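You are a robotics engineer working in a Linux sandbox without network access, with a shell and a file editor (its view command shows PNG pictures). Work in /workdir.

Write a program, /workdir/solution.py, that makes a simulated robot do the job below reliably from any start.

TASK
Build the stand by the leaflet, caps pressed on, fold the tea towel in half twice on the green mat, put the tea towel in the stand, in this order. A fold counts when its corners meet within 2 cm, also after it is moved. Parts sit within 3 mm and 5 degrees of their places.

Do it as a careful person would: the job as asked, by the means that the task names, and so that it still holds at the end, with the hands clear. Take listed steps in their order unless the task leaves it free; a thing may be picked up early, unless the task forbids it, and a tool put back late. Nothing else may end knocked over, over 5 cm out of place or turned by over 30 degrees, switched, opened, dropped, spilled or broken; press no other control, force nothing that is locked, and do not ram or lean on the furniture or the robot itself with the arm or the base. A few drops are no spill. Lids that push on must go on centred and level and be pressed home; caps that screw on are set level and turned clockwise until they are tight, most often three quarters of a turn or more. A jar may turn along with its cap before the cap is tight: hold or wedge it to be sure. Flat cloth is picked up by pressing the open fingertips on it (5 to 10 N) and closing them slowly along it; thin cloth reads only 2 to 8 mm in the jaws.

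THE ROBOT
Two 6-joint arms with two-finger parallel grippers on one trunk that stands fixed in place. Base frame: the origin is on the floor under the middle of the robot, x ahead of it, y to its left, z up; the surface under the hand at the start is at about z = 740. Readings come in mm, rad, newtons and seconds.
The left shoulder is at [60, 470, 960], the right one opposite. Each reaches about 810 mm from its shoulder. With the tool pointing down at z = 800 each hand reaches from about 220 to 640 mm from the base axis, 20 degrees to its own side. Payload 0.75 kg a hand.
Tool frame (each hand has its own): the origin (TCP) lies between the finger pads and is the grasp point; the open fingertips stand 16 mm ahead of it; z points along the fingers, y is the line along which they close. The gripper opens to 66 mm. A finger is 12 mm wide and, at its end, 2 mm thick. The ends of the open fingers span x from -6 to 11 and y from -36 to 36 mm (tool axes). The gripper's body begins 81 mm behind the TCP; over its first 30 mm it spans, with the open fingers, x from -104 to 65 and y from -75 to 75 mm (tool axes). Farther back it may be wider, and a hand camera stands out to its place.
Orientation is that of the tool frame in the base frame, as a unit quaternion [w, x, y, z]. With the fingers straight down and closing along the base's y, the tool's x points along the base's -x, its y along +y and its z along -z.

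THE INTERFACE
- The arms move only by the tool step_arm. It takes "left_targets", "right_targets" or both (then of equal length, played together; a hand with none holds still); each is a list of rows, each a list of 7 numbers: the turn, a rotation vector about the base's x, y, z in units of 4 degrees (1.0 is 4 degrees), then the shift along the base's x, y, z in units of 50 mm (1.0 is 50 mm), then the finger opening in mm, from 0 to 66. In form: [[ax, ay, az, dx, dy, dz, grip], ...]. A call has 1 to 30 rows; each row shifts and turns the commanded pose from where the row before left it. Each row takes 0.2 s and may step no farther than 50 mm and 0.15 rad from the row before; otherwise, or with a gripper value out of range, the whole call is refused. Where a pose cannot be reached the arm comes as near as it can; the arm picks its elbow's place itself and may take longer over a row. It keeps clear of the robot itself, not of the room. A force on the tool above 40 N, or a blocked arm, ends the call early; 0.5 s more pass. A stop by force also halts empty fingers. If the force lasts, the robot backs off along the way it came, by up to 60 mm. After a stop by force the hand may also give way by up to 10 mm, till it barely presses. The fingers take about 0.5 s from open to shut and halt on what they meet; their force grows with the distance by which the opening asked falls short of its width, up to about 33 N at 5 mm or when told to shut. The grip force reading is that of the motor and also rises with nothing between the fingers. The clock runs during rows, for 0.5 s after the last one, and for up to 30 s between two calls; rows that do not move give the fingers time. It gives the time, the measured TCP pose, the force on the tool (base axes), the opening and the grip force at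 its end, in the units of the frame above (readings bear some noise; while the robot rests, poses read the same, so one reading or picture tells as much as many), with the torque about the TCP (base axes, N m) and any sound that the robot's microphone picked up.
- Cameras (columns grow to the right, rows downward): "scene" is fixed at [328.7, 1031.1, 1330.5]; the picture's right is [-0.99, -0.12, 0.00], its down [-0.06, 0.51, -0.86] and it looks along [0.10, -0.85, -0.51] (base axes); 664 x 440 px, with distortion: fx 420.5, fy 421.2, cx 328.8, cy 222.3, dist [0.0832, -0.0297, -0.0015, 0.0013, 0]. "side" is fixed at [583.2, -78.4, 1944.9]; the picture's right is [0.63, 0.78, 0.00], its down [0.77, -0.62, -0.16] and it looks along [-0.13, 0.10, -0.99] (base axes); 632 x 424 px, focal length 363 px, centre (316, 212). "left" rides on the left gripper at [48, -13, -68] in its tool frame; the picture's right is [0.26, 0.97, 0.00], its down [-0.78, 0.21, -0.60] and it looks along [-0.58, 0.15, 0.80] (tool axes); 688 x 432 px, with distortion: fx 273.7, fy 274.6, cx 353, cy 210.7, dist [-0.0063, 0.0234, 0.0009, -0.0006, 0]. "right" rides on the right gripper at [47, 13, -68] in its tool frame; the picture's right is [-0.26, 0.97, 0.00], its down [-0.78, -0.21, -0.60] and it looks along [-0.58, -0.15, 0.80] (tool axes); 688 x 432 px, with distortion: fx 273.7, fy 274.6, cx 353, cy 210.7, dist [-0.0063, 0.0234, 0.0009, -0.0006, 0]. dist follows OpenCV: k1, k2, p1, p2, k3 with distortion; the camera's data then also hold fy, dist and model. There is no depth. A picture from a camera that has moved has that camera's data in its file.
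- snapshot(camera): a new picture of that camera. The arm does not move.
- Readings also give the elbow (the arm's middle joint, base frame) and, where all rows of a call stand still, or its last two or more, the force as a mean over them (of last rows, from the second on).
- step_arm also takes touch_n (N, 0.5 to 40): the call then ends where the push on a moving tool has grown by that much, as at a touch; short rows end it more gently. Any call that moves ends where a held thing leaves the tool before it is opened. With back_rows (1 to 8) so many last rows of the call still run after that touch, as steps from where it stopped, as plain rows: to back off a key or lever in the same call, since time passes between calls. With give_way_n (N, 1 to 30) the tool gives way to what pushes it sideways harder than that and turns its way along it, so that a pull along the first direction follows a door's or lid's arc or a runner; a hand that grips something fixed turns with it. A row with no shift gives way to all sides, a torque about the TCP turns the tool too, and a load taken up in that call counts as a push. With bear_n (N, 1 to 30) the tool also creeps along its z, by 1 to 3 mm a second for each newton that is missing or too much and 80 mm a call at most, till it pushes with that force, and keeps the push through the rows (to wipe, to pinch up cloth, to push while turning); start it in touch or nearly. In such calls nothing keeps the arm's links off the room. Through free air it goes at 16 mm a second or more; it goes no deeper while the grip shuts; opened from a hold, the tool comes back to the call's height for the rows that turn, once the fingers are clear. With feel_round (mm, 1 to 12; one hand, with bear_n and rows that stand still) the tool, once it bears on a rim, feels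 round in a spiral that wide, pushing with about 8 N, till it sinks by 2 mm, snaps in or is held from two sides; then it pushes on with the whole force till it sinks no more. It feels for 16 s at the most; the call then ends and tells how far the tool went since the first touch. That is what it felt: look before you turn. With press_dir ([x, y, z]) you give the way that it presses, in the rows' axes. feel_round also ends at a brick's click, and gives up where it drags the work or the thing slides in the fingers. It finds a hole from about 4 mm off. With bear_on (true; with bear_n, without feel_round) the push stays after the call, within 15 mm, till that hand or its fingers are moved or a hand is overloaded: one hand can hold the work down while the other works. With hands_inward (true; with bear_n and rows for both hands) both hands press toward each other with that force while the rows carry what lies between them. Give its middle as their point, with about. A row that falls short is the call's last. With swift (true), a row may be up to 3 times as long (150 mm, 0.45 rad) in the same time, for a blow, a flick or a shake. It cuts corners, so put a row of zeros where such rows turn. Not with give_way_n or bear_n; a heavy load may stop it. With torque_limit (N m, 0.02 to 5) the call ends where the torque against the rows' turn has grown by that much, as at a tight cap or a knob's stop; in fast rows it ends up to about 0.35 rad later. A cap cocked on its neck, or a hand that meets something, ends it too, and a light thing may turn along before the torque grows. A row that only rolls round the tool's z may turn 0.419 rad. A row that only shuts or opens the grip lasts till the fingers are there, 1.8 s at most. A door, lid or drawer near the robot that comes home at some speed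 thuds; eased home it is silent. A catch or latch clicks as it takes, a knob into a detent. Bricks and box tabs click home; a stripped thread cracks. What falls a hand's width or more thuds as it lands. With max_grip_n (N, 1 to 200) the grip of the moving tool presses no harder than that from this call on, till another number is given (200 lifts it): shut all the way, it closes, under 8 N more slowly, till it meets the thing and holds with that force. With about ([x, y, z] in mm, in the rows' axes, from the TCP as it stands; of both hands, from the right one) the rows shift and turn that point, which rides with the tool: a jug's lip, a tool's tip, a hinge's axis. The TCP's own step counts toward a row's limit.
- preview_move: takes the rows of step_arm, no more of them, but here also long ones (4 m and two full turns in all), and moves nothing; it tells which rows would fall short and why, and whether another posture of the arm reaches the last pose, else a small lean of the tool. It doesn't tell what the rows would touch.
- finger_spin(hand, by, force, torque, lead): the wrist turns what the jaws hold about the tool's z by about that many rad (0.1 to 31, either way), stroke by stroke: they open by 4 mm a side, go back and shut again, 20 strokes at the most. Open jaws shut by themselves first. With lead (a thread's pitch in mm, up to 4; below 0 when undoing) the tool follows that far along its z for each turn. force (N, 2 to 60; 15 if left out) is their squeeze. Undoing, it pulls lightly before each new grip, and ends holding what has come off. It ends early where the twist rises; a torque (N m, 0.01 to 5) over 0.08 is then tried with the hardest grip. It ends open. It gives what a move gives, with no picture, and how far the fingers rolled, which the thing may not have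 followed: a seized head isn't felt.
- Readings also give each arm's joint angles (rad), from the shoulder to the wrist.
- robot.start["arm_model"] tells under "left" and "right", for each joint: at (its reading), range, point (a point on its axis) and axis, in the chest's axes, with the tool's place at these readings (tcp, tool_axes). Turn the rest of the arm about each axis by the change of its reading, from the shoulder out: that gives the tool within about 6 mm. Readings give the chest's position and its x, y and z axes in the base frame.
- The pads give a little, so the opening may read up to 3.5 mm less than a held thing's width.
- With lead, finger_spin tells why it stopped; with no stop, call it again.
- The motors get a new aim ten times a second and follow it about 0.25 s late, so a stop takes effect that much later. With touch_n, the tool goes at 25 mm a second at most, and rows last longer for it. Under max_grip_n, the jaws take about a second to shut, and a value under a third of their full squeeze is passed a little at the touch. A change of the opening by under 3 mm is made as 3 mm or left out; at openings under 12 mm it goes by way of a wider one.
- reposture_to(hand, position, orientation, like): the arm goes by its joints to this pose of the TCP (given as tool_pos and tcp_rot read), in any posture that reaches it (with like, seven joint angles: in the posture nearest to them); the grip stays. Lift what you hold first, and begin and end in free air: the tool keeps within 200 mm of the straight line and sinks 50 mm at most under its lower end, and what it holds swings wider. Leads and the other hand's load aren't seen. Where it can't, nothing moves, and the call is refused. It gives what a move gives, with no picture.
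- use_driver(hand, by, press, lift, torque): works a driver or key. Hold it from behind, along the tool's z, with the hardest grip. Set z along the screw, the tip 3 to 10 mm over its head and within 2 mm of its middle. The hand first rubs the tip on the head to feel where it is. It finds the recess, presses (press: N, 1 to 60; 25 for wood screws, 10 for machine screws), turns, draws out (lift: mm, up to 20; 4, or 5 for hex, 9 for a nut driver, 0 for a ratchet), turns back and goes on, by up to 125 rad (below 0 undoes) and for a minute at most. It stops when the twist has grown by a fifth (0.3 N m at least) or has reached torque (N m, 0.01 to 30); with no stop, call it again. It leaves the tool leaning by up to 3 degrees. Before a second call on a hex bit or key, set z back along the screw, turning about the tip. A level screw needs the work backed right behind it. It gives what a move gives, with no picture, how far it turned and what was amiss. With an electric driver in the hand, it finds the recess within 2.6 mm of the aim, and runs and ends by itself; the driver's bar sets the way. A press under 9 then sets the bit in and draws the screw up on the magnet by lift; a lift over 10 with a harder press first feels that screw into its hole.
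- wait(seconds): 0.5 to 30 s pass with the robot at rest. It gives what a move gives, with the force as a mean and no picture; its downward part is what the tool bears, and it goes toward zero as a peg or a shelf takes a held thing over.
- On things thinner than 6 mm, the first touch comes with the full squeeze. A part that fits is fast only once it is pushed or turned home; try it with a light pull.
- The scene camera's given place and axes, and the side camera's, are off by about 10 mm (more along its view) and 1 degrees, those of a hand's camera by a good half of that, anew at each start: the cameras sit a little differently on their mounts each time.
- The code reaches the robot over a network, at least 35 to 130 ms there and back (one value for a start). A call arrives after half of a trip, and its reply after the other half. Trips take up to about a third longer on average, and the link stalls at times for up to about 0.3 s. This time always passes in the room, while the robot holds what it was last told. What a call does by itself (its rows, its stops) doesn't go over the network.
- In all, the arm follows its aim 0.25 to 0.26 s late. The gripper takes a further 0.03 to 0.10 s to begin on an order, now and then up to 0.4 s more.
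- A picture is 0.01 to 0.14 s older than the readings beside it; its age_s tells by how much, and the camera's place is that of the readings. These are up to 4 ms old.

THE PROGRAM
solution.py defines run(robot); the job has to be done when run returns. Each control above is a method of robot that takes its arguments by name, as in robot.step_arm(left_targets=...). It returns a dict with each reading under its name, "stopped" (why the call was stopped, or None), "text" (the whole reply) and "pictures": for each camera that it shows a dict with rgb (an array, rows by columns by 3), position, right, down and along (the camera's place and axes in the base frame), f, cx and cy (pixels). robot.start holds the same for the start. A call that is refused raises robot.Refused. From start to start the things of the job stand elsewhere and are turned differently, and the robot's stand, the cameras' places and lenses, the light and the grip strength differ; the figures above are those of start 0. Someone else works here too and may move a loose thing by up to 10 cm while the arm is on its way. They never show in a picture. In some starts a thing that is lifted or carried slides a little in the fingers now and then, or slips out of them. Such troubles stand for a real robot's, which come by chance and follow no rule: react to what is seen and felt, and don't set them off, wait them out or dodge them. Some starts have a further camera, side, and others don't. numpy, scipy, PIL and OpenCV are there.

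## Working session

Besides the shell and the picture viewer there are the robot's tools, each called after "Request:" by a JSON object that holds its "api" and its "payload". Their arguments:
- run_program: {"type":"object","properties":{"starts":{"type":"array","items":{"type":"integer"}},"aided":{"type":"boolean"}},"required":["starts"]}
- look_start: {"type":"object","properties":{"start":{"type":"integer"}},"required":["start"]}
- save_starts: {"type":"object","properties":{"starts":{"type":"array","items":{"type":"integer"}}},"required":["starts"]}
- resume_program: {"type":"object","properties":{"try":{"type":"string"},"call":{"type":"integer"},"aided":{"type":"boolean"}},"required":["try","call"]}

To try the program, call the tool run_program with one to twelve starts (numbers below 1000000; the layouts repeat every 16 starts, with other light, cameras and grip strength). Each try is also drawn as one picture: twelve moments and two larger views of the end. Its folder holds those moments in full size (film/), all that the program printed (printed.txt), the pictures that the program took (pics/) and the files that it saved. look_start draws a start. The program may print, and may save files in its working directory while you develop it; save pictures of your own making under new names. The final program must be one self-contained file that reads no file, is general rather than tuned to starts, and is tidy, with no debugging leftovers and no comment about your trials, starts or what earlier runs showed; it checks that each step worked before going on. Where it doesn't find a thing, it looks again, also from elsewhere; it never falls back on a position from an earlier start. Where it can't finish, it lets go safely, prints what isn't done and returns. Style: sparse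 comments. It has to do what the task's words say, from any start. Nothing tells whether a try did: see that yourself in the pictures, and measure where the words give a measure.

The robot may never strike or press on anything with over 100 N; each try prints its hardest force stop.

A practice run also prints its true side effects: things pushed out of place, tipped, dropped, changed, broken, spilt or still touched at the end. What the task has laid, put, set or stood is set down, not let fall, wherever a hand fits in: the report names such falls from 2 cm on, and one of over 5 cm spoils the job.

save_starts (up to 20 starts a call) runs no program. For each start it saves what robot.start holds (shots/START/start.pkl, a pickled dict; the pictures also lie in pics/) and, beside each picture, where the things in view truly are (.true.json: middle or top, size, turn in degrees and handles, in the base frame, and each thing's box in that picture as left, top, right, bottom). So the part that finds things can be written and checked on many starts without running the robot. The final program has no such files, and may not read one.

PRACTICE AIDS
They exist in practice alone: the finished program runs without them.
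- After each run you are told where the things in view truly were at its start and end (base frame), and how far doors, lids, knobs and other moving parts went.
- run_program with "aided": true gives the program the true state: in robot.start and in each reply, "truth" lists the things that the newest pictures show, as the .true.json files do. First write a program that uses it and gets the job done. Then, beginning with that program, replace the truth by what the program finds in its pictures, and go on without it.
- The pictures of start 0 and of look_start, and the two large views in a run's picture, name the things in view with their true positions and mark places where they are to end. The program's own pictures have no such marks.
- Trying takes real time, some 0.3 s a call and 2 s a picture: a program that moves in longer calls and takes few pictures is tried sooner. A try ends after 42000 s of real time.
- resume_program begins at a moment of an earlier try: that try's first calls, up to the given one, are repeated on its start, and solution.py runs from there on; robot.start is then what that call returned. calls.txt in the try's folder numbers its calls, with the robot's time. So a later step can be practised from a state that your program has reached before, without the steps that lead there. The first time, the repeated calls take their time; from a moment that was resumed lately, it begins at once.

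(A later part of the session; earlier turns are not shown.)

```bash
cd /workdir && cat src/e_find.py
```

```text
# ---------------------------------------------------------------- the parts and how they are found

SLAT_WIDTH, SLAT_HEIGHT, HOLE, HOLE_INSET = 18.0, 11.0, 4.85, 10.0
BASE, TRAY = TABLE + 12.0, TABLE + 9.0
DOWEL_X, DOWEL_Y, DOWEL, RED_TOP, WOOD_TOP = 130.0, 100.0, 3.95, 55.0, 67.0
CAP_HEIGHT, SIGN_TOP, SLATS_TOP = 19.0, 53.0, 44.0
MAT, TOWEL, STRIP, FOLDED = np.array([[170.0, 240.0], [140.0, 200.0], [70.0, 200.0], [70.0, 100.0]])
BAND = 35.5
HALF_TURN = frame(axes=rz(np.pi))


class Bar:
    """A kind of slat, or the same on its edge. Its frame lies in the middle of its underside, with x along it."""

    def __init__(self, name, colour, length, sign=(), tipped=False):
        self.name, self.colour, self.length, self.tipped = name, colour, length, tipped
        width, self.height = (SLAT_HEIGHT, SLAT_WIDTH) if tipped else (SLAT_WIDTH, SLAT_HEIGHT)
        self.span = length - 2 * HOLE_INSET
        self.block = np.array([[-length / 2, -width / 2, 0], [length / 2, width / 2, self.height]])
        self.holes = np.array([[side * self.span / 2, 0, self.height] for side in (-1, 1)])
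        self.shape = Shape([self.block, *sign], rings=[] if tipped else [(*hole, HOLE) for hole in self.holes])


LONG, SHORT = Bar('long slat', WOOD, 280.0), Bar('short slat', TEAL, 220.0)
TIPPED = {bar: Bar('tipped ' + bar.name, bar.colour, bar.length, tipped=True) for bar in (LONG, SHORT)}
BOARD = Bar('price board', DARK, 220.0, [[[-80, -3.8, SLAT_HEIGHT], [80, 3.8, SIGN_TOP]]])


def discs(*profile):
    return np.concatenate([ring(0, 0, z, radius, np.arange(28) * np.pi / 14)[0] for z, radius in profile])


# The cap's frame lies in its middle, with z toward its head; the stub's lies in the top of a red dowel.
CAP = [discs((-9.5, 11), (4, 11)), discs((4, 11), (6.5, 12), (8.5, 11.3), (9.5, 9.3))]
STUB = [discs((SLATS_TOP - RED_TOP, DOWEL), (-1, DOWEL), (0, DOWEL - 0.8))]


def stand_shape(screens=()):
    """The stand's frame lies in the middle of the base's top, with x toward the wooden dowels."""
    rods = [(x, y, 0, WOOD_TOP if x > 0 else RED_TOP, DOWEL) for x in (-DOWEL_X, DOWEL_X) for y in (-DOWEL_Y, DOWEL_Y)]
    return Shape([[[-143, -113, -12], [143, 113, 0]]], rods, screens=screens)


def share_of(colour, points, shots):
    """Which share of the points has that colour, going by the pictures that see them."""
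    seen = np.array([shot.colour_at(points) for shot in shots])
    return (seen == colour).sum(0).sum(-1) / np.maximum((seen > 0).sum(0).sum(-1), 1)


def best_rectangle(chart, merits, half_x, half_y, band, step):
    """The level pose (height zero) of the rectangle with the most merit just inside it and the least just outside.

    Also gives the share of its outline that the merits bear out.
    """
    reach = int((np.hypot(half_x, half_y) + band) / chart.cell)
    x, y = np.meshgrid(*[np.arange(-reach, reach + 1) * chart.cell] * 2)
    peaks = []
    for turn in rad(np.arange(-90, 90, step)):
        c, s = np.cos(turn), np.sin(turn)
        out = np.maximum(np.abs(c * x + s * y) - half_x, np.abs(c * y - s * x) - half_y)
        mask = (-np.clip(2 * out / chart.cell, -1, 1) * (np.abs(out) < band)).astype(np.float32)
        merit = cv2.filter2D(merits.astype(np.float32), -1, mask, borderType=cv2.BORDER_CONSTANT) / np.abs(mask).sum()
        peaks.append((merit.max(), turn, chart.place(np.unravel_index(merit.argmax(), merit.shape)[::-1])))
    share, turn, spot = max(peaks, key=lambda peak: peak[0])
    return frame(at_height(spot, 0), rz(turn)), share


def find_holes(shot, chart, z):
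    """Dark spots in wood or teal: (colour, place)."""
    holes, turns = [], np.arange(8) * np.pi / 4
    green = lookup(shot.smooth[..., 1] * shot.clear, chart.pixels(shot, z))
    around = np.sort([np.roll(green, (6.8 / chart.cell * toward(turn)[:2]).round().astype(int), (1, 0))
                      for turn in turns], axis=0)
    depth = cv2.GaussianBlur(green, (0, 0), 2.2 / chart.cell) / (around[1:4].mean(0) + 1)
    lowest = (depth == cv2.erode(depth, np.ones((11, 11)))) & (depth < 0.9) & (around[0] > 0)
    for spot in chart.place(np.argwhere(lowest)[:, ::-1]):
        rim = shot.colour_at(ring(*spot, z, 7.0, turns)[0])
        if shot.colour_at([[*spot, z]])[0] not in (UNSEEN, RED):
            holes += [(colour, at_height(spot, z)) for colour in (WOOD, TEAL) if (rim == colour).sum() >= 5]
    return holes


def slat_guesses(shot, bar, holes):
    """Poses in which the bar might lie, going by two of the holes, or by one and the edges that run from it."""
    eye, line = shot.camera[:3, 3], np.linspace(12, bar.span - 40, 30)[:, None]
    for first, second in itertools.combinations(holes, 2):
        scale = bar.span / norm(second - first)
        middle = eye + scale * ((first + second) / 2 - eye) - SLAT_HEIGHT * UP
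        if -8 < middle[2] - TABLE < 35 and share_of(bar.colour, first + line * unit(second - first), [shot]) > 0.6:
            yield frame(middle, rz(bearing(second - first)))
    axes = np.array([rz(turn) for turn in rad(np.arange(0, 360, 0.5))])
    for spot in holes:
        lanes = [spot + line * axes[:, None, :, 0] + side * axes[:, None, :, 1] for side in (-13, -5, 5, 13)]
        shades = [lookup(shot.smooth * shot.clear[..., None], shot.project(lane)) for lane in lanes]
        seen = np.min(shades, axis=(0, 3)) > 0
        steps = [np.minimum(norm(a - b, axis=2) / (norm(a + b, axis=2) + 1), 0.08) for a, b in (shades[:2], shades[2:])]
        filled = np.minimum(share_of(bar.colour, lanes[1], [shot]), share_of(bar.colour, lanes[2], [shot]))
        best = (filled + (seen * sum(steps)).sum(1) / (seen.sum(1) + 3)).argmax()
        for level in (TABLE, TRAY) if filled[best] > 0.7 else ():
            hole = eye + (spot - eye) * (level + SLAT_HEIGHT - eye[2]) / (spot[2] - eye[2])
            yield frame(hole + bar.span / 2 * axes[best, :, 0] - SLAT_HEIGHT * UP, axes[best])


def find_slats(shots, low, high):
    """The slats that lie flat in a region: (bar, pose, merit), best first. One end may be covered."""
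    chart, found = Chart(low, high, 1.0), []
    every = {shot: find_holes(shot, chart, TRAY + 7) for shot in shots}
    marks = {shot: shot.project([spot for _, spot in holes]) for shot, holes in every.items() if holes}
    for shot, holes in every.items():
        for bar in (LONG, SHORT):
            spine, spread = np.linspace(*bar.holes, 30), np.array([2, 2, 2, 0.1, 0.5, 1])
            for guess in slat_guesses(shot, bar, [spot for colour, spot in holes if colour == bar.colour]):
                pose, support = fit(bar.shape, guess, [shot], spread)
                if support > 0.5 and len(shots) > 1:
                    pose, support = fit(bar.shape, pose, shots, spread)
                colours = np.array([other.colour_at(apply(pose, spine)) for other in shots])
                if support > 0.5 and (colours == bar.colour).any(0).sum() > 10:
                    matched = sum(any(norm(pixels - other.project(hole), axis=1).min() < 4 for other, pixels in marks.items())
                                  for hole in apply(pose, bar.holes))
                    found.append((bar, pose, support * np.sqrt(np.mean(colours.any(0))) * (0.6 + 0.2 * matched)))
    return distinct(found)


def tipped_guesses(shot, bar):
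    """Where a tipped slat might be, going by straight lines with a strip of its colour and size beside them: (bar, pose, merit)."""
    eye, along = shot.camera[:3, 3], np.arange(-bar.length, bar.length, 2.0)
    lines = [cv2.createLineSegmentDetector().detect(shot.rgb[..., channel] * shot.clear)[0] for channel in (0, 2)]
    window = np.pad(np.pad(np.full(int(bar.span / 2), 2 / bar.span), 10), 10, constant_values=-0.04)
    for first, second in shot.on_plane(np.concatenate(lines), TRAY + 14).reshape(-1, 2, 3):
        if norm(second - first) < 70 or norm((first - eye)[:2]) > 400:
            continue
        line = frame((first + second) / 2, rz(bearing(second - first)))
        line = line @ frame([0, np.sign(apply(inverse(line), eye)[1]) * SLAT_HEIGHT / 2, 0])
        _, aside, above = apply(inverse(line), eye)
        across = np.sign(aside) * np.array([-8.5, 0, 8.5, 8.5 + bar.height * abs(aside) / above])
        lanes = apply(line, np.stack(np.broadcast_arrays(along, across[:, None], 0), -1))
        shades, colours = lookup(shot.smooth, shot.project(lanes)), shot.colour_at(lanes[1])
        steps = norm(shades - shades[1], axis=2) / (norm(shades + shades[1], axis=2) + 1)
        merits = np.tanh(np.minimum(steps[0], steps[2:].max(0)) / 0.07) * (colours == bar.colour)
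        merits = np.convolve(np.where(colours == UNSEEN, 0.5, merits), window, 'same')
        if merits.max() > 0.5:
            yield bar, line @ frame([along[merits.argmax()], 0, -bar.height]), 0.7 * merits.max()


def find_tipped(shot, bar, guess):
    """The tipped slat near guess, going by the holes that it shows to a slanted view, and its merit."""
    eye, holes, depths = shot.camera[:3, 3], [], []
    x, y = np.meshgrid(np.arange(-50, 50, 0.5), np.arange(-20, 20, 0.5))
    for end in (-1, 1):
        spots = apply(guess, np.stack([x + end * bar.span / 2, y, 0 * x + bar.height / 2], -1))
        green = cv2.GaussianBlur(lookup(shot.smooth[..., 1], shot.project(spots)), (0, 0), 3)
        solid = green * (shot.colour_at(spots) == bar.colour)
        depth = 1 - (green + 1) / (np.minimum(np.roll(solid, 15, 1), np.roll(solid, -15, 1)) + 1)
        holes.append(spots.reshape(-1, 3)[depth.argmax()])
        depths.append(depth.max())
    first, second = eye + (holes - eye) * bar.span / norm(holes[1] - holes[0])
    pose = frame((first + second) / 2, rz(bearing(second - first)))
    pose = pose @ frame([0, -4 * np.sign(apply(inverse(pose), eye)[1]), -bar.height / 2])
    say('   tipped', pose[:3, 3], np.array(depths))  #dev
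    return pose, 3 * min(depths) * (-8 < pose[2, 3] - TABLE < 50)


def distinct(found):
    slats = []
    for bar, pose, merit in sorted(found, key=lambda slat: -slat[2]):
        if not any(lies_along(bar, pose, other, 14 if merit > 0.7 else 24) for _, other, _ in slats):
            slats.append((bar, pose, merit))
    return slats


def lies_along(bar, pose, other, within):
    ends = apply(inverse(other) @ pose, bar.holes)
    return abs(ends[:, 1].mean()) < within and abs(ends[:, 0].mean()) < bar.span / 2 and np.ptp(ends[:, 1]) < 50


def find_board(shot, near):
    """The price board standing within reach of a pose, and its merit. Its lettering faces its own y."""
    grey = shot.smooth.max(2)
    dark = (grey < 0.42 * np.percentile(grey[shot.clear > 0], 90)) & (shot.colours == DARK)
    merits = (2.0 * cv2.morphologyEx(dark.astype(np.uint8), cv2.MORPH_CLOSE, np.ones((9, 9))) - 1) * shot.clear
    chart = Chart(near[:2, 3] - 250, near[:2, 3] + 250, 2.0)
    level = raised(best_rectangle(chart, lookup(merits, chart.pixels(shot, near[2, 3] + 15)), 108, 14, 14, 1.0)[0], near[2, 3])
    options = []
    for across in range(-15, 16, 3):
        pose = search(BOARD.shape, level @ frame([0, across, 0]), [shot], np.array([6, 1.5, 0, 0, 0, 1.5]), 1500)
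        options.append(fit(BOARD.shape, pose, [shot], np.array([2, 2, 2, 0.1, 0.3, 1])))
    pose, support = max(options, key=lambda option: (merits * shot.cover(BOARD.shape.corners, option[0])).sum())
    side = np.sign(apply(inverse(pose), shot.camera[:3, 3])[1])
    face = apply(pose, [[x, 3.8 * side, z] for x in range(-70, 70, 2) for z in range(22, 44, 2)])
    shades = lookup(grey, shot.project(face))
    lettered = np.mean(shades > 1.6 * np.percentile(shades, 25)) > 0.06
    say('   board', pose[:3, 3], support, float(np.mean(shades > 1.6 * np.percentile(shades, 25))))  #dev
    filled = merits[shot.cover(BOARD.shape.corners, pose) > 0].mean()
    return pose if lettered == (side > 0) else pose @ HALF_TURN, support * (filled > 0.6)


def squared(held):
    """The pose in the hand that the pads give a bar: midway between them and parallel to them."""
    along, across = unit(held[:3, 0] * [1, 0, 1]), np.sign(held[1, 1]) * np.array([0, 1, 0])
    return frame(held[:3, 3] * [1, 0, 1], np.c_[along, across, np.cross(along, across)])


def pivoted(held, angle):
    pads = np.array([1.0, 0.0, 11.0])
    return frame(pads, ry(angle)) @ shifted(held, -pads)


def pivot_by_edges(shot, bar, held):
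    fits = [fit(Shape([bar.block]), shot.tool @ pivoted(held, rad(angle)), [shot], np.array([0.01, 0.3, 0.01, 0.01, 5, 0.3]))
            for angle in (-6, -3, 0, 3, 6)]
    return turn_of(inverse(shot.tool) @ max(fits, key=lambda option: option[1])[0] @ inverse(held))[1]


def pivot_by_hole(shot, bar, held, near):
    angles = near + rad(np.arange(-3.5, 3.5, 0.04))
    lanes = [[-np.sign(held[0, 0]) * (bar.span / 2 + x), np.sign(held[1, 1]) * y, SLAT_HEIGHT]
             for x in range(-9, 10) for y in (-7, -4, -3, -2, -1, 0, 1)]
    pixels = shot.project([apply(shot.tool @ pivoted(held, angle), lanes) for angle in angles])
    colours = lookup(shot.smooth * shot.arm.tint, pixels).reshape(len(angles), 19, -1, 3)
    hole = colours[:, 6:13].mean(1)
    rim = np.minimum(np.minimum(colours[:, :4].mean(1), colours[:, 15:].mean(1)), hole[:, :1])
    # A finger, which has no colour, may hide a part of the hole.
    depth = (np.maximum(rim - hole, 0)[..., 1] * (np.ptp(rim, axis=2) > 20)).mean(1) / colours[..., 1].max()
    return angles[depth.argmax()] if depth.max() > 0.04 else np.nan


def pivot_in_hand(before, shot, bar, held):
    """How far a held slat has turned between the pads since the picture before, and whether that is more than they give."""
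    if bar is BOARD:
        return 0.0, False
    rough = pivot_by_edges(shot, bar, held) - pivot_by_edges(before, bar, held)
    fine = pivot_by_hole(shot, bar, held, rough) - pivot_by_hole(before, bar, held, 0)
    say('      pivot', float(deg(rough)), float(deg(fine)))  #dev
    return (rough, abs(rough) > rad(1.8)) if np.isnan(fine) else (fine, not -1.1 < deg(fine) < 0.6)


def find_stand(shots, mat, level, low, high):
    """The rough pose of the stand, built up to level, and whether its red dowels are where that puts them."""
    chart = Chart(low, high, 3.0)
    colours = chart.colours(shots, BASE + level / 2)
    merits = 1.0 * np.isin(colours, (PALE, TEAL)) - np.isin(colours, (WOOD, GREEN, RED))
    merits = np.where(on_mat(chart, mat, 25), -1, merits)
    pose = raised(best_rectangle(chart, merits, 143, 91 if level else 113, 20, 2.0)[0], BASE)
    shape = stand_shape([[[-139, -109, 0], [139, 109, level]]] if level else ())
    pose = search(shape, pose, shots, np.array([10, 14, 0, 0, 0, 3]), 20000)
    pose, _ = fit(shape, pose, shots, np.array([3, 3, 2, 0.2, 0.2, 1]))
    shafts = [[-DOWEL_X, y, z] for y in (-DOWEL_Y, DOWEL_Y) for z in np.arange(level + 3, RED_TOP, 3)]
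    pose = max((pose, pose @ HALF_TURN), key=lambda option: share_of(RED, apply(option, shafts), shots))
    return pose, share_of(RED, apply(pose, shafts), shots)


def solid_red(red, scale):
    """The parts of a red mask, at scale pixels to the mm, that are as broad as a cap; printed lines are not."""
    _, labels, stats, _ = cv2.connectedComponentsWithStats((~red).astype(np.uint8), connectivity=4)
    filled = (red | (stats[labels, cv2.CC_STAT_AREA] < 80 * scale ** 2)).astype(np.uint8)
    size = int(8 * scale) * 2 + 1
    core = cv2.morphologyEx(filled, cv2.MORPH_OPEN, cv2.getStructuringElement(cv2.MORPH_ELLIPSE, (size, size)))
    return filled & cv2.dilate(core, np.ones((int(scale) * 2 + 1,) * 2))


def find_caps(shots, low, high):
    """Rough places of the red blobs of a cap's size."""
    level, chart, caps = TRAY + 8, Chart(low, high, 1.0), []
    for shot in shots:
        colours = lookup(shot.colours, chart.pixels(shot, level), cv2.INTER_NEAREST)
        _, _, stats, middles = cv2.connectedComponentsWithStats(solid_red(colours == RED, 1.0))
        for area, spot in zip(stats[1:, cv2.CC_STAT_AREA], chart.place(middles[1:])):
            if area < 1400:
                caps.append((norm(spot - shot.camera[:2, 3]), at_height(spot, level)))
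    kept = []
    for _, spot in sorted(caps, key=lambda cap: cap[0]):
        if all(norm(spot - other) > 22 for other in kept):
            kept.append(spot)
    return kept


def red_near(shot, centre, reach):
    red, green, _ = shot.tinted()
    return (red > 1.55 * green + 4) & (shot.clear * shot.cover([discs((-reach, reach), (reach, reach))], frame(centre)) > 0)


def match(solids, pose, shots, blobs, steps):
    """Moves pose along x, y, z and about z until its outlines best cover the blobs; returns it and the overlap."""
    def overlap(pose):
        masks = [shot.cover(solids, pose) & shot.clear for shot in shots]
        both = sum(cv2.countNonZero(mask & blob) for mask, blob in zip(masks, blobs))
        return both / max(sum(map(cv2.countNonZero, masks + blobs)) - both, 1)

    blobs, best = [blob.astype(np.uint8) for blob in blobs], -1.0
    moves = [move for move in np.r_[np.diag(steps), -np.diag(steps)] if move.any()]
    for share in (1, 0.5, 0.25, 0.1, 0.05):
        for _ in range(12):
            options = [frame(pose[:3, 3] + share * move[:3], rz(rad(share * move[3])) @ pose[:3, :3]) for move in moves]
            score, option = max(((overlap(option), option) for option in [pose] + options), key=lambda pair: pair[0])
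            if score <= best:
                break
            best, pose = score, option
    return pose, best


def hole_seen(shots, face):
    """Above zero if a cap's face, whose z points out of it, shows a dark middle, and below zero if it shows none."""
    slant, shot = max(((unit(apply(inverse(face), shot.camera[:3, 3]))[2], shot) for shot in shots), key=lambda pair: pair[0])
    middle, rest = (lookup(shot.smooth[..., 0], shot.project(apply(face, discs((0, radius))))) for radius in (2, 7.5))
    return np.clip(0.85 - np.percentile(middle, 25) / (np.median(rest) + 1), -0.15, 0.15) * (slant > 0.3)


def cap_pose(shots, spot):
    """The pose of the cap at spot, upright, on its side or on its head, and how well it fits."""
    def merit(option):
        pose, overlap = option
        foot, head = (hole_seen(shots, pose @ frame(axes=rx(turn)) @ frame(CAP_HEIGHT / 2 * UP)) for turn in (np.pi, 0))
        return overlap + 0.15 * (foot - head) + 0.015 * (pose[2, 2] > 0.9)

    blobs = [solid_red(red_near(shot, spot, 26), shot.lens[0, 0] / norm(spot - shot.camera[:3, 3])) for shot in shots]
    upright = match(CAP, frame(spot), shots, blobs, [3, 3, 3, 0])
    options = [match(CAP, frame(upright[0][:3, 3], axes), shots, blobs, [1, 1, 1, turn])
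               for axes, turn in [(rx(np.pi), 0)] + [(rz(rad(turn)) @ ry(rad(86)), 15) for turn in range(0, 360, 60)]]
    say('   cap', np.array([option[1] for option in [upright] + options]), np.array([merit(option) for option in [upright] + options]))  #dev
    return max(upright, *options, key=merit)


def find_mat(shots):
    chart = Chart((200, -520), (780, 460), 4.0)
    colours = chart.colours(shots, TABLE)
    return raised(best_rectangle(chart, 1.0 * (colours == GREEN) - (colours == WOOD), *MAT, 20, 2.0)[0], CLOTH)


def on_mat(chart, mat, inset):
    return (np.abs(apply(inverse(mat), np.stack([chart.x, chart.y, 0 * chart.x], -1))[..., :2]) < MAT - inset).all(-1)


class ClothView:
    """Tells cloth from what it lies on in some pictures. Poses of cloth are level."""

    level, region = CLOTH, ((150, -480), (780, 460))

    def __init__(self, shots, mat):
        self.shots, self.mat = shots, mat

    def merits(self, chart):
        colours = chart.colours(self.shots, self.level)
        cloth = np.isin(colours, (PALE, RED)) | on_mat(chart, self.mat, 6) & np.isin(colours, (WOOD, DARK))
        return np.select([cloth, colours == UNSEEN], [1, 0], -1).astype(np.float32)

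    def whole(self, half, ahead=0.0):
        """The rectangle of cloth with these half sizes, x pointing roughly ahead, and how well it fits."""
        chart = Chart(*self.region, 3.0)
        pose, share = best_rectangle(chart, self.merits(chart), *half, 24, 2.0)
        return raised(pose if pose[:3, 0] @ toward(ahead) > 0 else pose @ HALF_TURN, self.level), share

    def corner(self, guess, side, legs, reach, turns=12):
        """The corner near guess, where the edge that x points out of meets the one on the given side, and how clear it is.

        legs are the lengths of the two edges to go by.
        """
        size = max(legs) + 1.5 * reach + 10
        chart, peaks = Chart(guess[:2, 3] - size, guess[:2, 3] + size, 1.0), []
        merits = self.merits(chart)
        x, y = np.meshgrid(*[np.arange(-leg - reach - 6, reach + 7) for leg in legs[::-1]], indexing='ij')
        spots, near = np.stack([x + 0.5, side * (y + 0.5), 0 * x], -1), np.maximum(np.abs(x), np.abs(y)) <= reach
        for turn in rad(np.arange(-turns, turns + 1, 1.5)):
            pose = guess @ frame(axes=rz(turn))
            seen = lookup(merits, chart.cells(apply(pose, spots - [0.5, side * 0.5, 0])), cv2.INTER_NEAREST)
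            shares = []
            for axis, leg in enumerate(legs):
                steps = np.mean([(np.roll(seen, k, axis) > 0) & (np.roll(seen, -1 - k, axis) < 0) for k in range(5)], axis=0)
                total = np.cumsum(steps, 1 - axis)
                shares.append((total - np.roll(total, leg, 1 - axis)) / leg)
            merit = np.sqrt(np.maximum(shares[0] * shares[1], 0)) * near
            peaks.append((merit.max(), pose @ frame(spots.reshape(-1, 3)[merit.argmax()])))
        share, pose = max(peaks, key=lambda peak: peak[0])
        return pose, share

    def covered(self, corner, side):
        """For what length each edge of a corner, first the one that x points out of, borders on neither mat nor table."""
        chart, along = Chart(corner[:2, 3] - 100, corner[:2, 3] + 100, 1.0), np.arange(-80.0, 12)
        edges = [[[12, side * y, 0] for y in along], [[x, side * 12, 0] for x in along]]
        colours = lookup(chart.colours(self.shots, CLOTH), chart.cells(apply(corner, edges)), cv2.INTER_NEAREST)
        return np.isin(colours, (DARK, PALE)).sum(1)

    def shortfall(self, corner):
        """Where along the y of a corner the pile ends, and how far its top layer, told by the red band, stops short of that."""
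        along, found = np.arange(-95.0, 30), []
        for inset in (14, 24, 34):
            spots = apply(corner, np.stack(np.broadcast_arrays(np.arange(-3.0, 4)[:, None] - inset, along, 3.0), -1))
            colours = self.shots[0].colour_at(spots)
            cloth = np.flatnonzero(np.isin(colours, (PALE, RED, WOOD)).mean(0) > 0.5)
            band = np.flatnonzero(np.convolve((colours == RED).mean(0), np.ones(8), 'valid') > 6.8)
            if len(cloth) and len(band):
                end = along[cloth[np.argmax(np.r_[np.diff(cloth), 99] > 8)]]
                found.append((end, end - along[band[0]] - BAND))
        return max(found, key=lambda pair: pair[1]) if found else (0, np.inf)


class StandView(ClothView):
    """Cloth in the stand, whose floor is pale too, but greyer."""

    level = BASE + 1.0

    def __init__(self, shots, mat, stand):
        super().__init__(shots, mat)
        self.region = stand[:2, 3] - 210, stand[:2, 3] + 210
        for shot in shots:
            red, _, blue = (cv2.GaussianBlur(channel, (0, 0), 1) for channel in shot.tinted())
            floor = shot.cover([list(itertools.product((-118, 0, 118), (-88, 88), [0]))], stand) > 0
            warmth, pale = red / blue, shot.colours == PALE
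            grey = warmth < np.percentile(np.r_[warmth[pale & floor], 1], (10, 80)).mean()
            shot.colours[pale & grey | ~floor & np.isin(shot.colours, (WOOD, DARK))] = GREEN
```

```bash
cd /workdir && cat dev/devtools.py dev/e50.py dev/e51.py dev/e61.py dev/e60.py dev/ed.py
```

```text
def watch(rig, arm, target, heading, distance, tilt):
    rig.travel(arm, view_pose(arm, target, heading, distance, 10, tilt), opening=66)
    rig.watcher = arm.name

def peek(rig, tag, cams=('scene',)):
    cams = ([rig.watcher] if getattr(rig, 'watcher', None) else []) + list(cams)
    for c in cams:
        r = rig.robot.snapshot(camera=c); rig.calls += 1
        keep('peek', tag, c, packed(r['pictures'][c]['rgb']))
    rig.truth = r.get('truth')
    for t in rig.truth or []:
        if t['name'] == 'tea towel':
            c = np.array(t['own_corners'])
            f = lambda v: str(np.round(v).astype(int).tolist()).replace(' ', '')
            say('PEEK', rig.calls, tag, f(c), 'gaps', f(c[3] - c[0]), f(c[2] - c[1]), *(['second', f(c[0] - c[1]), f(c[3] - c[2]), 'worst', round(max(norm(a - b) for a in c for b in c))] if norm(c[0] - c[1]) < 100 else []))
            return np.array(t['own_corners'])

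def run_number():
    import os
    return int(os.path.basename(os.getcwd()).split('_')[0])

def start_number():
    import os
    return int(os.path.basename(os.getcwd()).split('start')[1].split('_')[0])

def checkpoint(job, tag):
    state = {k: v for k, v in vars(job).items() if k not in ('robot', 'reply', 'left', 'right', 'arms', 'built', 'slats', 'truth')}
    state.update(built=len(job.built), left=vars(job.left), right=vars(job.right))
    pickle.dump(state, open(f'state_{job.calls}.pkl', 'wb')); say('CHECKPOINT', tag, job.calls, 't', job.clock)

def restored(cls, robot, run, call):
    class R:
        start = pickle.load(open(f'/workdir/shots/{start_number() % 16}/start.pkl', 'rb'))
    job = cls(R); job.robot = robot
    state = pickle.load(open(f'/workdir/runs/{run:03d}_start{start_number()}/state_{call}.pkl', 'rb'))
    for arm in job.arms: vars(arm).update(state.pop(arm.name))
    vars(job).update(state); job.built = LEAFLET[:job.built]
    return job
def run(robot):
    try:
        job = Job(robot)
        job.work(job.steps())
        say('END', job.calls, job.clock)
    except Exception:
        say(traceback.format_exc())
VARIANTS = {0: {}}
def run(robot):
    try:
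        P.update(VARIANTS.get(start_number() // 16 % len(VARIANTS), {}))
        job = Job(robot)
        steps = job.steps()
        job.work(steps[:1] + [('s', job.survey_stand)] + steps[2:3] + steps[14:-3])
    except Exception:
        say(traceback.format_exc())
# resume after a trouble: RESUME = {start: (run, checkpoint tag, number of steps)}
RESUME = {181: (133, 'making room', 1), 183: (133, 'making room', 1), 206: (135, None, 1), 205: (135, None, 1), 200: (135, None, 1), 201: (135, None, 1), 204: (135, None, 1), 202: (135, None, 2)}
def last_state(run, tag):
    found = [l for l in open(f'/workdir/runs/{run:03d}_start{start_number()}/log.txt') if l.startswith('CHECKPOINT ' + (tag or ''))][-1]
    return int(found.split(' t ')[0].split()[-1]), ' '.join(found.split(' t ')[0].split()[1:-1])
def run(robot):
    try:
        number, tag, count = RESUME[start_number()]
        call, tag = last_state(number, tag)
        job = restored(Job, robot, number, call)
        job.note(robot.start); job.slats, job.caps = [], []
        for arm in job.arms:
            arm.grip = max(arm.opening, 1)
            job.resync(arm, arm.pose)
        if start_number() == 181: job.left.tint = np.array([1.03, 1, 0.98], np.float32)
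        for arm in job.arms: job.rest(arm)
        steps = job.steps(); k = [n for n, _ in steps].index(tag) + 1
        def troubled(step):
            def go():
                job.troubled = True
                step()
            return go
        job.work([(steps[k][0], troubled(steps[k][1]))] + steps[k + 1:k + count])
    except Exception:
        say(traceback.format_exc())
def last_state(run, tag):
    for l in open(f'/workdir/runs/{run:03d}_start{start_number()}/log.txt'):
        if l.startswith('CHECKPOINT ' + tag): return int(l.split(' t ')[0].split()[-1])
def rub(self, arm, pin, out, widths, force=8, tilt=0.0, lift=True):
    """One finger pins at pin, the other is at the given widths along out."""
    heading, push = handy(arm, pin, bearing(out) - np.pi / 2), {arm: -force * UP}
    def at(w): return frame(pin, spin(np.cross(UP, out) * rad(tilt))) @ tip_pose(w / 2 * out, heading)
    self.travel(arm, raised(at(widths[0]), 50), raised(at(widths[0]), 25), opening=widths[0])
    self.settle(arm, within=1.5)
    self.move(arm, at(widths[0]), speed=30)
    self.move_together({arm: [at(widths[0])] * 3}, speed=0, push=push)
    for a, b in zip(widths, widths[1:]):
        self.move_together({arm: [at(w) for w in np.linspace(a, b, int(abs(a - b) / 3) + 2)[1:]]}, speed=0, grips={arm: b}, push=push)
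        self.jaws(arm, b, 2)
        say('RUB', b, arm.opening, tips(arm) - apply(arm.goal, TIP * UP)); self.shoot(arm, 'rub'); peek(self, 'rub')
    self.move(arm, raised(arm.pose, 15), raised(arm.goal, 70), speed=40)
def run(robot):
    try:
        self = restored(Job, robot, 130, last_state(130, 'smoothing'))
        for arm in self.arms: self.aim_at(arm, arm.aim)
        arm = self.left
        c = peek(self, 'before')
        def show(tag):
            watch(self, self.left, c[0] + [-45, -10, 5], -np.pi / 2 + 0.2, 190, 62); peek(self, tag); self.watcher = None
        top = at_height(c[0], CLOTH + 5)
        X, Y = np.eye(3)[:2]
        show('a')
        rub(self, arm, top + [-55, -60, 0], Y, [4, 66], 8); show('p0')
        rub(self, arm, top + [-66, -22, 0], X, [4, 66], 8); show('p1')
        rub(self, arm, top + [-55, -54, 0], Y, [50, 0, 60], 8); show('p2')
        rub(self, arm, top + [-22, -54, 0], Y, [50, 0, 60], 8); show('p3')
    except Exception:
        say(traceback.format_exc())
def sub(fn, *pairs):
    s=open(fn).read()
    for a,b in pairs:
        assert s.count(a)==1, (fn, a, s.count(a))
        s=s.replace(a,b)
    open(fn,'w').write(s)
def between(fn, a, b, new):
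    s=open(fn).read(); i=s.index(a); j=len(s) if b is None else s.index(b,i+1)
    open(fn,'w').write(s[:i]+new+s[j:])
```

```bash
cd /workdir; grep -E "^(PINCH|PRESSED|SCOOP|JOG|END|FAR|OPEN|STROKE|released|TROUBLE|   STOP|span|CLOSED)" runs/138_start208/log.txt | cut -c1-170; cd dev; ./lg.sh "PRESSED" 138 | cut -c1-100
```

```text
   STOP out of reach ["right hand out of reach, approached as far as the arm can: row 1 (row 1: the arm can't take that pose from this posture; short by 0.0 mm and 0.052 
TROUBLE 619 a cap is not where it was | add_cap set_cap upright_cap measure_cap
   STOP stopped in row 3 (right hand): it sank and bears again, or is held from two sides; the commanded pose is now the measured one []
   STOP stopped in row 3 (right hand): it sank and bears again, or is held from two sides; the commanded pose is now the measured one []
PINCH left 7.5 2.9 [-7.2  8.   7.9] [5.26 6.2  6.11]
PINCH right 20.0 2.9 [-4.3 -5.7  6.6] [ 6.68 -6.65  5.76]
span 303.84 2.9 2.7
FAR edge [ 456.82  209.42  437.38 -189.1 ] [np.True_, np.True_] lower [ 2.82 -1.58  2.38 -2.1 ]
FAR edge [ 457.32  207.92  437.84 -189.64] [np.True_, np.True_] lower [ 3.32 -3.08  2.84 -2.64]
released [448.73  12.09] -2.81 [ -2.39 -11.7    3.68] [-1.7  11.56  3.33]
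END right [ 450.29 -190.08  741.  ] [ 311.13 -190.92  741.  ] 139.17 -89.65 0.84
PRESSED [-1.06  0.5   5.82] tilt 0.83
   STOP stopped in row 13 (right hand): the held thing left the tool; the commanded pose is now the measured one []
SCOOP 6.0 [ 2.2  -2.4  -2.8   2.2   0.14 -0.79 -1.84]
PRESSED [-0.33  0.77  0.13] tilt 1.06
SCOOP 6.0 [ 4.3  -2.2  -3.9   1.9  -0.89 -2.81 -1.54]
END left [315.57  93.14 741.  ] [457.44  98.33 741.  ] 141.97 -267.9 0.78
OPEN left [455.9   98.66] 2.1 0.89 -2.0 short 3.5
FAR [286.2   -7.53   0.  ] 1.75 4.3
STROKE [ 2.63 -0.49 -0.95] [-0.47 -0.91 -1.29]
STROKE [ 4.02 -0.34  0.44] [-0.47 -1.01 -1.29]
STROKE [ 2.92 -0.7   0.42] [-0.47 -1.01 -1.29]
OPEN left [458.9   99.89] 2.1 0.68 16.0 short 34.5
   STOP stopped in row 9 (left hand): the held thing left the tool; the commanded pose is now the measured one []
JOG [-1.4  -3.57  1.43] 0.0 10.2
OPEN left [453.37 118.71] 2.1 0.65 20.0 short 24.5
JOG [-1.55 -1.32  2.16] 0.0 8.5
OPEN left [428.   160.86] 2.1 0.62 -4.0 short 21.5
JOG [-1.1  -1.68  1.13] 0.0 11.4
OPEN left [448.94 156.83] 2.1 0.67 7.0 short 9.5
CLOSED [ 484.77 -164.5   741.  ] 35.0 0.61 moved [-8.5 24.5]
SCOOP3 [ 1.8   0.1  -0.6  14.4  -2.72  0.16 -1.89]
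OPEN right [ 418.79 -275.21] 82.0 0.55 -2.0 short 17.5
JOG [ 3.88 -0.89  1.26] 0.0 7.0
OPEN right [ 412.43 -272.47] 82.0 0.64 0.0 short 4.5
END 1105 1787.1
== 138_start208
   STOP out of reach ["right hand out of reach, approached as far as the arm can: row 1 (row 1: the 
   STOP stopped in row 3 (right hand): it sank and bears again, or is held from two sides; the comma
   STOP stopped in row 3 (right hand): it sank and bears again, or is held from two sides; the comma
PRESSED [-1.06  0.5   5.82] tilt 0.83
   STOP stopped in row 13 (right hand): the held thing left the tool; the commanded pose is now the 
PRESSED [-0.33  0.77  0.13] tilt 1.06
   STOP stopped in row 9 (left hand): the held thing left the tool; the commanded pose is now the me
== 138_start209
   STOP stopped in row 3 (right hand): it sank and bears again, or is held from two sides; the comma
   STOP stopped in row 3 (right hand): it sank and bears again, or is held from two sides; the comma
PRESSED [-0.47  0.22  0.15] tilt 0.94
== 138_start211
   STOP stopped in row 8 (left hand): the held thing left the tool; the commanded pose is now the me
   STOP stopped in row 5 (right hand): the held thing left the tool; the commanded pose is now the m
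PRESSED [1.56 0.91 1.49] tilt 1.03
   STOP stopped in row 9 (left hand): the held thing left the tool; the commanded pose is now the me
   STOP stopped in row 1 (left hand): the held thing left the tool; the commanded pose is now the me
   STOP stopped in row 9 (right hand): the held thing left the tool; the commanded pose is now the m
== 138_start212
   STOP stopped in row 3 (right hand): it sank and bears again, or is held from two sides; the comma
PRESSED [0.99 2.19 1.14] tilt 1.27
   STOP stopped in row 9 (left hand): the held thing left the tool; the commanded pose is now the me
   STOP stopped in row 9 (left hand): the held thing left the tool; the commanded pose is now the me
   STOP stopped in row 9 (right hand): the held thing left the tool; the commanded pose is now the m
== 138_start213
   STOP stopped in row 3 (right hand): it sank and bears again, or is held from two sides; the comma
   STOP stopped in row 3 (right hand): it sank and bears again, or is held from two sides; the comma
PRESSED [-1.59  0.14  0.33] tilt 0.95
   STOP stopped in row 9 (left hand): the held thing left the tool; the commanded pose is now the me
   STOP stopped in row 9 (left hand): the held thing left the tool; the commanded pose is now the me
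   STOP stopped in row 9 (right hand): the held thing left the tool; the commanded pose is now the m
   STOP stopped in row 9 (right hand): the held thing left the tool; the commanded pose is now the m
== 138_start214
   STOP stopped in row 8 (left hand): the held thing left the tool; the commanded pose is now the me
   STOP stopped in row 5 (right hand): the held thing left the tool; the commanded pose is now the m
   STOP stopped in row 3 (right hand): it sank and bears again, or is held from two sides; the comma
   STOP stopped in row 3 (right hand): it sank and bears again, or is held from two sides; the comma
PRESSED [-1.08 -1.37 -0.48] tilt 0.7
   STOP stopped in row 1 (left hand): the held thing left the tool; the commanded pose is now the me
   STOP stopped in row 9 (right hand): the held thing left the tool; the commanded pose is now the m
== 138_start215
   STOP stopped in row 5 (right hand): the held thing left the tool; the commanded pose is now the m
== 138_start216
   STOP stopped in row 8 (right hand): the held thing left the tool; the commanded pose is now the m
   STOP stopped in row 8 (left hand): the held thing left the tool; the commanded pose is now the me
== 138_start217
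PRESSED [ 0.39 -1.29  0.74] tilt 0.98
   STOP stopped in row 9 (right hand): the held thing left the tool; the commanded pose is now the m
   STOP stopped in row 9 (right hand): the held thing left the tool; the commanded pose is now the m
== 138_start218
   STOP stopped in row 3 (right hand): the force on the tool passed its limit at 43 N (the readings 
PRESSED [ 0.45 -0.34  0.97] tilt 1.06
   STOP stopped in row 1 (left hand): the held thing left the tool; the commanded pose is now the me
   STOP stopped in row 9 (left hand): the held thing left the tool; the commanded pose is now the me
   STOP stopped in row 9 (right hand): the held thing left the tool; the commanded pose is now the m
   STOP stopped in row 9 (right hand): the held thing left the tool; the commanded pose is now the m
== 138_start220
   STOP stopped in row 3 (right hand): it sank and bears again, or is held from two sides; the comma
PRESSED [-0.74 -0.18 -0.05] tilt 0.88
   STOP stopped in row 9 (right hand): the held thing left the tool; the commanded pose is now the m
== 138_start221
   STOP stopped in row 6 (left hand): the held thing left the tool; the commanded pose is now the me
   STOP stopped in row 7 (right hand): the held thing left the tool; the commanded pose is now the m
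   STOP stopped in row 3 (right hand): it sank and bears again, or is held from two sides; the comma
   STOP stopped in row 3 (right hand): it sank and bears again, or is held from two sides; the comma
PRESSED [-0.85  0.76  0.69] tilt 0.92
   STOP stopped in row 9 (left hand): the held thing left the tool; the commanded pose is now the me
   STOP stopped in row 9 (right hand): the held thing left the tool; the commanded pose is now the m
```

```bash
cd /workdir/dev && cat t80.py t77.py; python3 t80.py 138 | cut -c1-150 | head -90
```

```text
# layers L2 L3 L4 relative to L1 in the towel's own axes (s = open side, e = open end) through the stow: RUNS
import re,sys,glob,numpy as np
rows=[]
for r in sys.argv[1:]:
  for d in sorted(glob.glob(f'/workdir/runs/{r}*')):
    L=open(d+'/log.txt').read().split('\n')
    def ang(tag,k=0):
        P=[l for l in L if l.startswith(tag+' [')]
        return np.radians(float(P[k].split(']')[1].split()[0])) if P else None
    def pk(tag,k):
        P=[l for l in L if re.match(rf'PEEK \d+ {tag} ',l)]
        return np.array(eval(P[k].split()[3]),float) if P else None
    out=d.split('/')[-1][9:]; row=[]
    for name,c,a in (('jog',pk('jogged',-1),ang('FOLDED')),('steer',pk('steered',0),ang('CLOSED')),('in',pk('stowed',0),ang('INSIDE')),('slid',pk('tidy',-2),ang('INSIDE',-2)),('rej',pk('tidy',-1),ang('INSIDE',-1))):
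        if c is None or a is None: continue
        q=c[[0,3,2,1]]; w=max(np.linalg.norm(a-b) for a in c for b in c); q=(q-q[0])[1:]
        s=q[:,0]*np.cos(a)+q[:,1]*np.sin(a); e=-q[:,0]*np.sin(a)+q[:,1]*np.cos(a)
        f=lambda v:' '.join(f'{x:3.0f}' for x in v)
        out+=f" |{name} {np.degrees(a):3.0f} s {f(s)} e {f(e)} w {w:2.0f}"; row.append(np.r_[s,e])
    if row: print(out)
    if len(row)==5: rows.append(row)
np.set_printoptions(precision=1,suppress=True)
if rows: print(np.c_[np.median(rows,0),np.r_[np.zeros((1,6)),np.median(np.diff(rows,axis=1),0)]])
# peeks: RUN:tag[:cam] ...
from lib import *
import os
ims=[];lab=[]
for a in sys.argv[1:]:
    r,tag,*cam=a.split(':'); cam=cam[0] if cam else 'left'
    for tg in tag.split(','):
        E=[e for e in records(r,'peek') if e[1]==tg and e[2]==cam]
        if not E: continue
        im=E[-1][3]
        if 'B' in os.environ:
            b=eval(os.environ['B']); im=im[b[1]:b[3],b[0]:b[2]]
        ims.append(im); lab.append(f'{r} {tg}')
grid(ims,cols=int(os.environ.get('COLS',2)),labels=lab,scale=float(os.environ.get('S',0.8)))
208 |jog   6 s   2 -18   2 e  -1  48  36 w 53 |steer  35 s   2 -20  -3 e  -2  46  34 w 53 |in  62 s   0  -5   5 e -18  29  10 w 47 |slid  82 s  -1 -10
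209 |jog   2 s   4  12   7 e  -5  -2  -7 w 13 |steer  40 s   3  11   8 e  -6  -3  -9 w 15 |in  76 s  -5   3   1 e -15  -9 -20 w 22 |slid  90 s  -5   2
211 |jog   0 s   1   2  -6 e  -8   1  -5 w 10 |steer  40 s  -1   1  -6 e  -9   1  -6 w 11 |in  74 s  -2 -11  -9 e -18 -16 -32 w 34 |slid  88 s  -1 -10
212 |jog   2 s  12  19  16 e  -5   3  -5 w 20 |steer  36 s  10  17  14 e  -5   3  -7 w 18 |in  74 s   0  -0  -4 e -11  -6 -26 w 28 |slid  84 s   0  -1
213 |jog   2 s   5  15   7 e  -3   1  -2 w 15 |steer  38 s   5  13   8 e  -4   2  -5 w 14 |in  64 s  -6   6   4 e -12  -5 -17 w 20 |slid  84 s  -7   5
214 |jog   4 s   4   5   4 e  -7   2  -6 w 12 |steer  49 s   3   4   5 e  -8   0 -10 w 15 |in  92 s  -3   1   3 e -17  -9 -28 w 29 |slid 102 s  -3   0
217 |jog   2 s   2   5  -2 e  -2  -0  -7 w 12 |steer  45 s   1   4  -2 e  -4  -1  -9 w 14 |in  88 s  -8  -3  -7 e  -8  -6 -18 w 23 |slid 104 s  -8  -4
218 |jog  -2 s   4  11   5 e  -5  -2  -8 w 13 |steer  43 s   4  10   5 e  -5  -3  -9 w 14 |in  84 s   2   6   4 e -11  -8 -26 w 28 |slid  94 s   2   5
220 |jog   6 s  -0   2 -12 e  -2   3  -1 w 22 |steer  44 s   1   3 -12 e  -1   3  -1 w 22 |in  84 s  -7  -2 -20 e  -6  -1 -11 w 28 |slid 100 s  -7  -2
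221 |jog   2 s   2   9  -4 e  -8   5   6 w 16 |steer  35 s   1   8  -4 e  -8   6   4 w 15 |in  74 s  -5  11  11 e -18  -1 -12 w 23 |slid  90 s  -6  10
[[  2.7   7.1   2.7  -5.    1.6  -4.8   0.    0.    0.    0.    0.    0. ]
 [  2.6   5.9   1.4  -4.9   1.6  -6.4  -0.5  -1.5   0.1  -0.5  -0.2  -2. ]
 [ -3.6   0.2   2.  -13.3  -6.2 -19.3  -7.   -5.8  -3.4  -8.4  -7.1 -16. ]
 [ -3.8  -0.5   1.7 -12.9  -6.2 -18.2  -0.2  -0.6  -0.3   0.5   0.4   0.1]
 [ -4.    0.1   1.1 -11.   -1.3  -8.8   0.2   0.5   0.2   1.3   4.1  14.2]]
```

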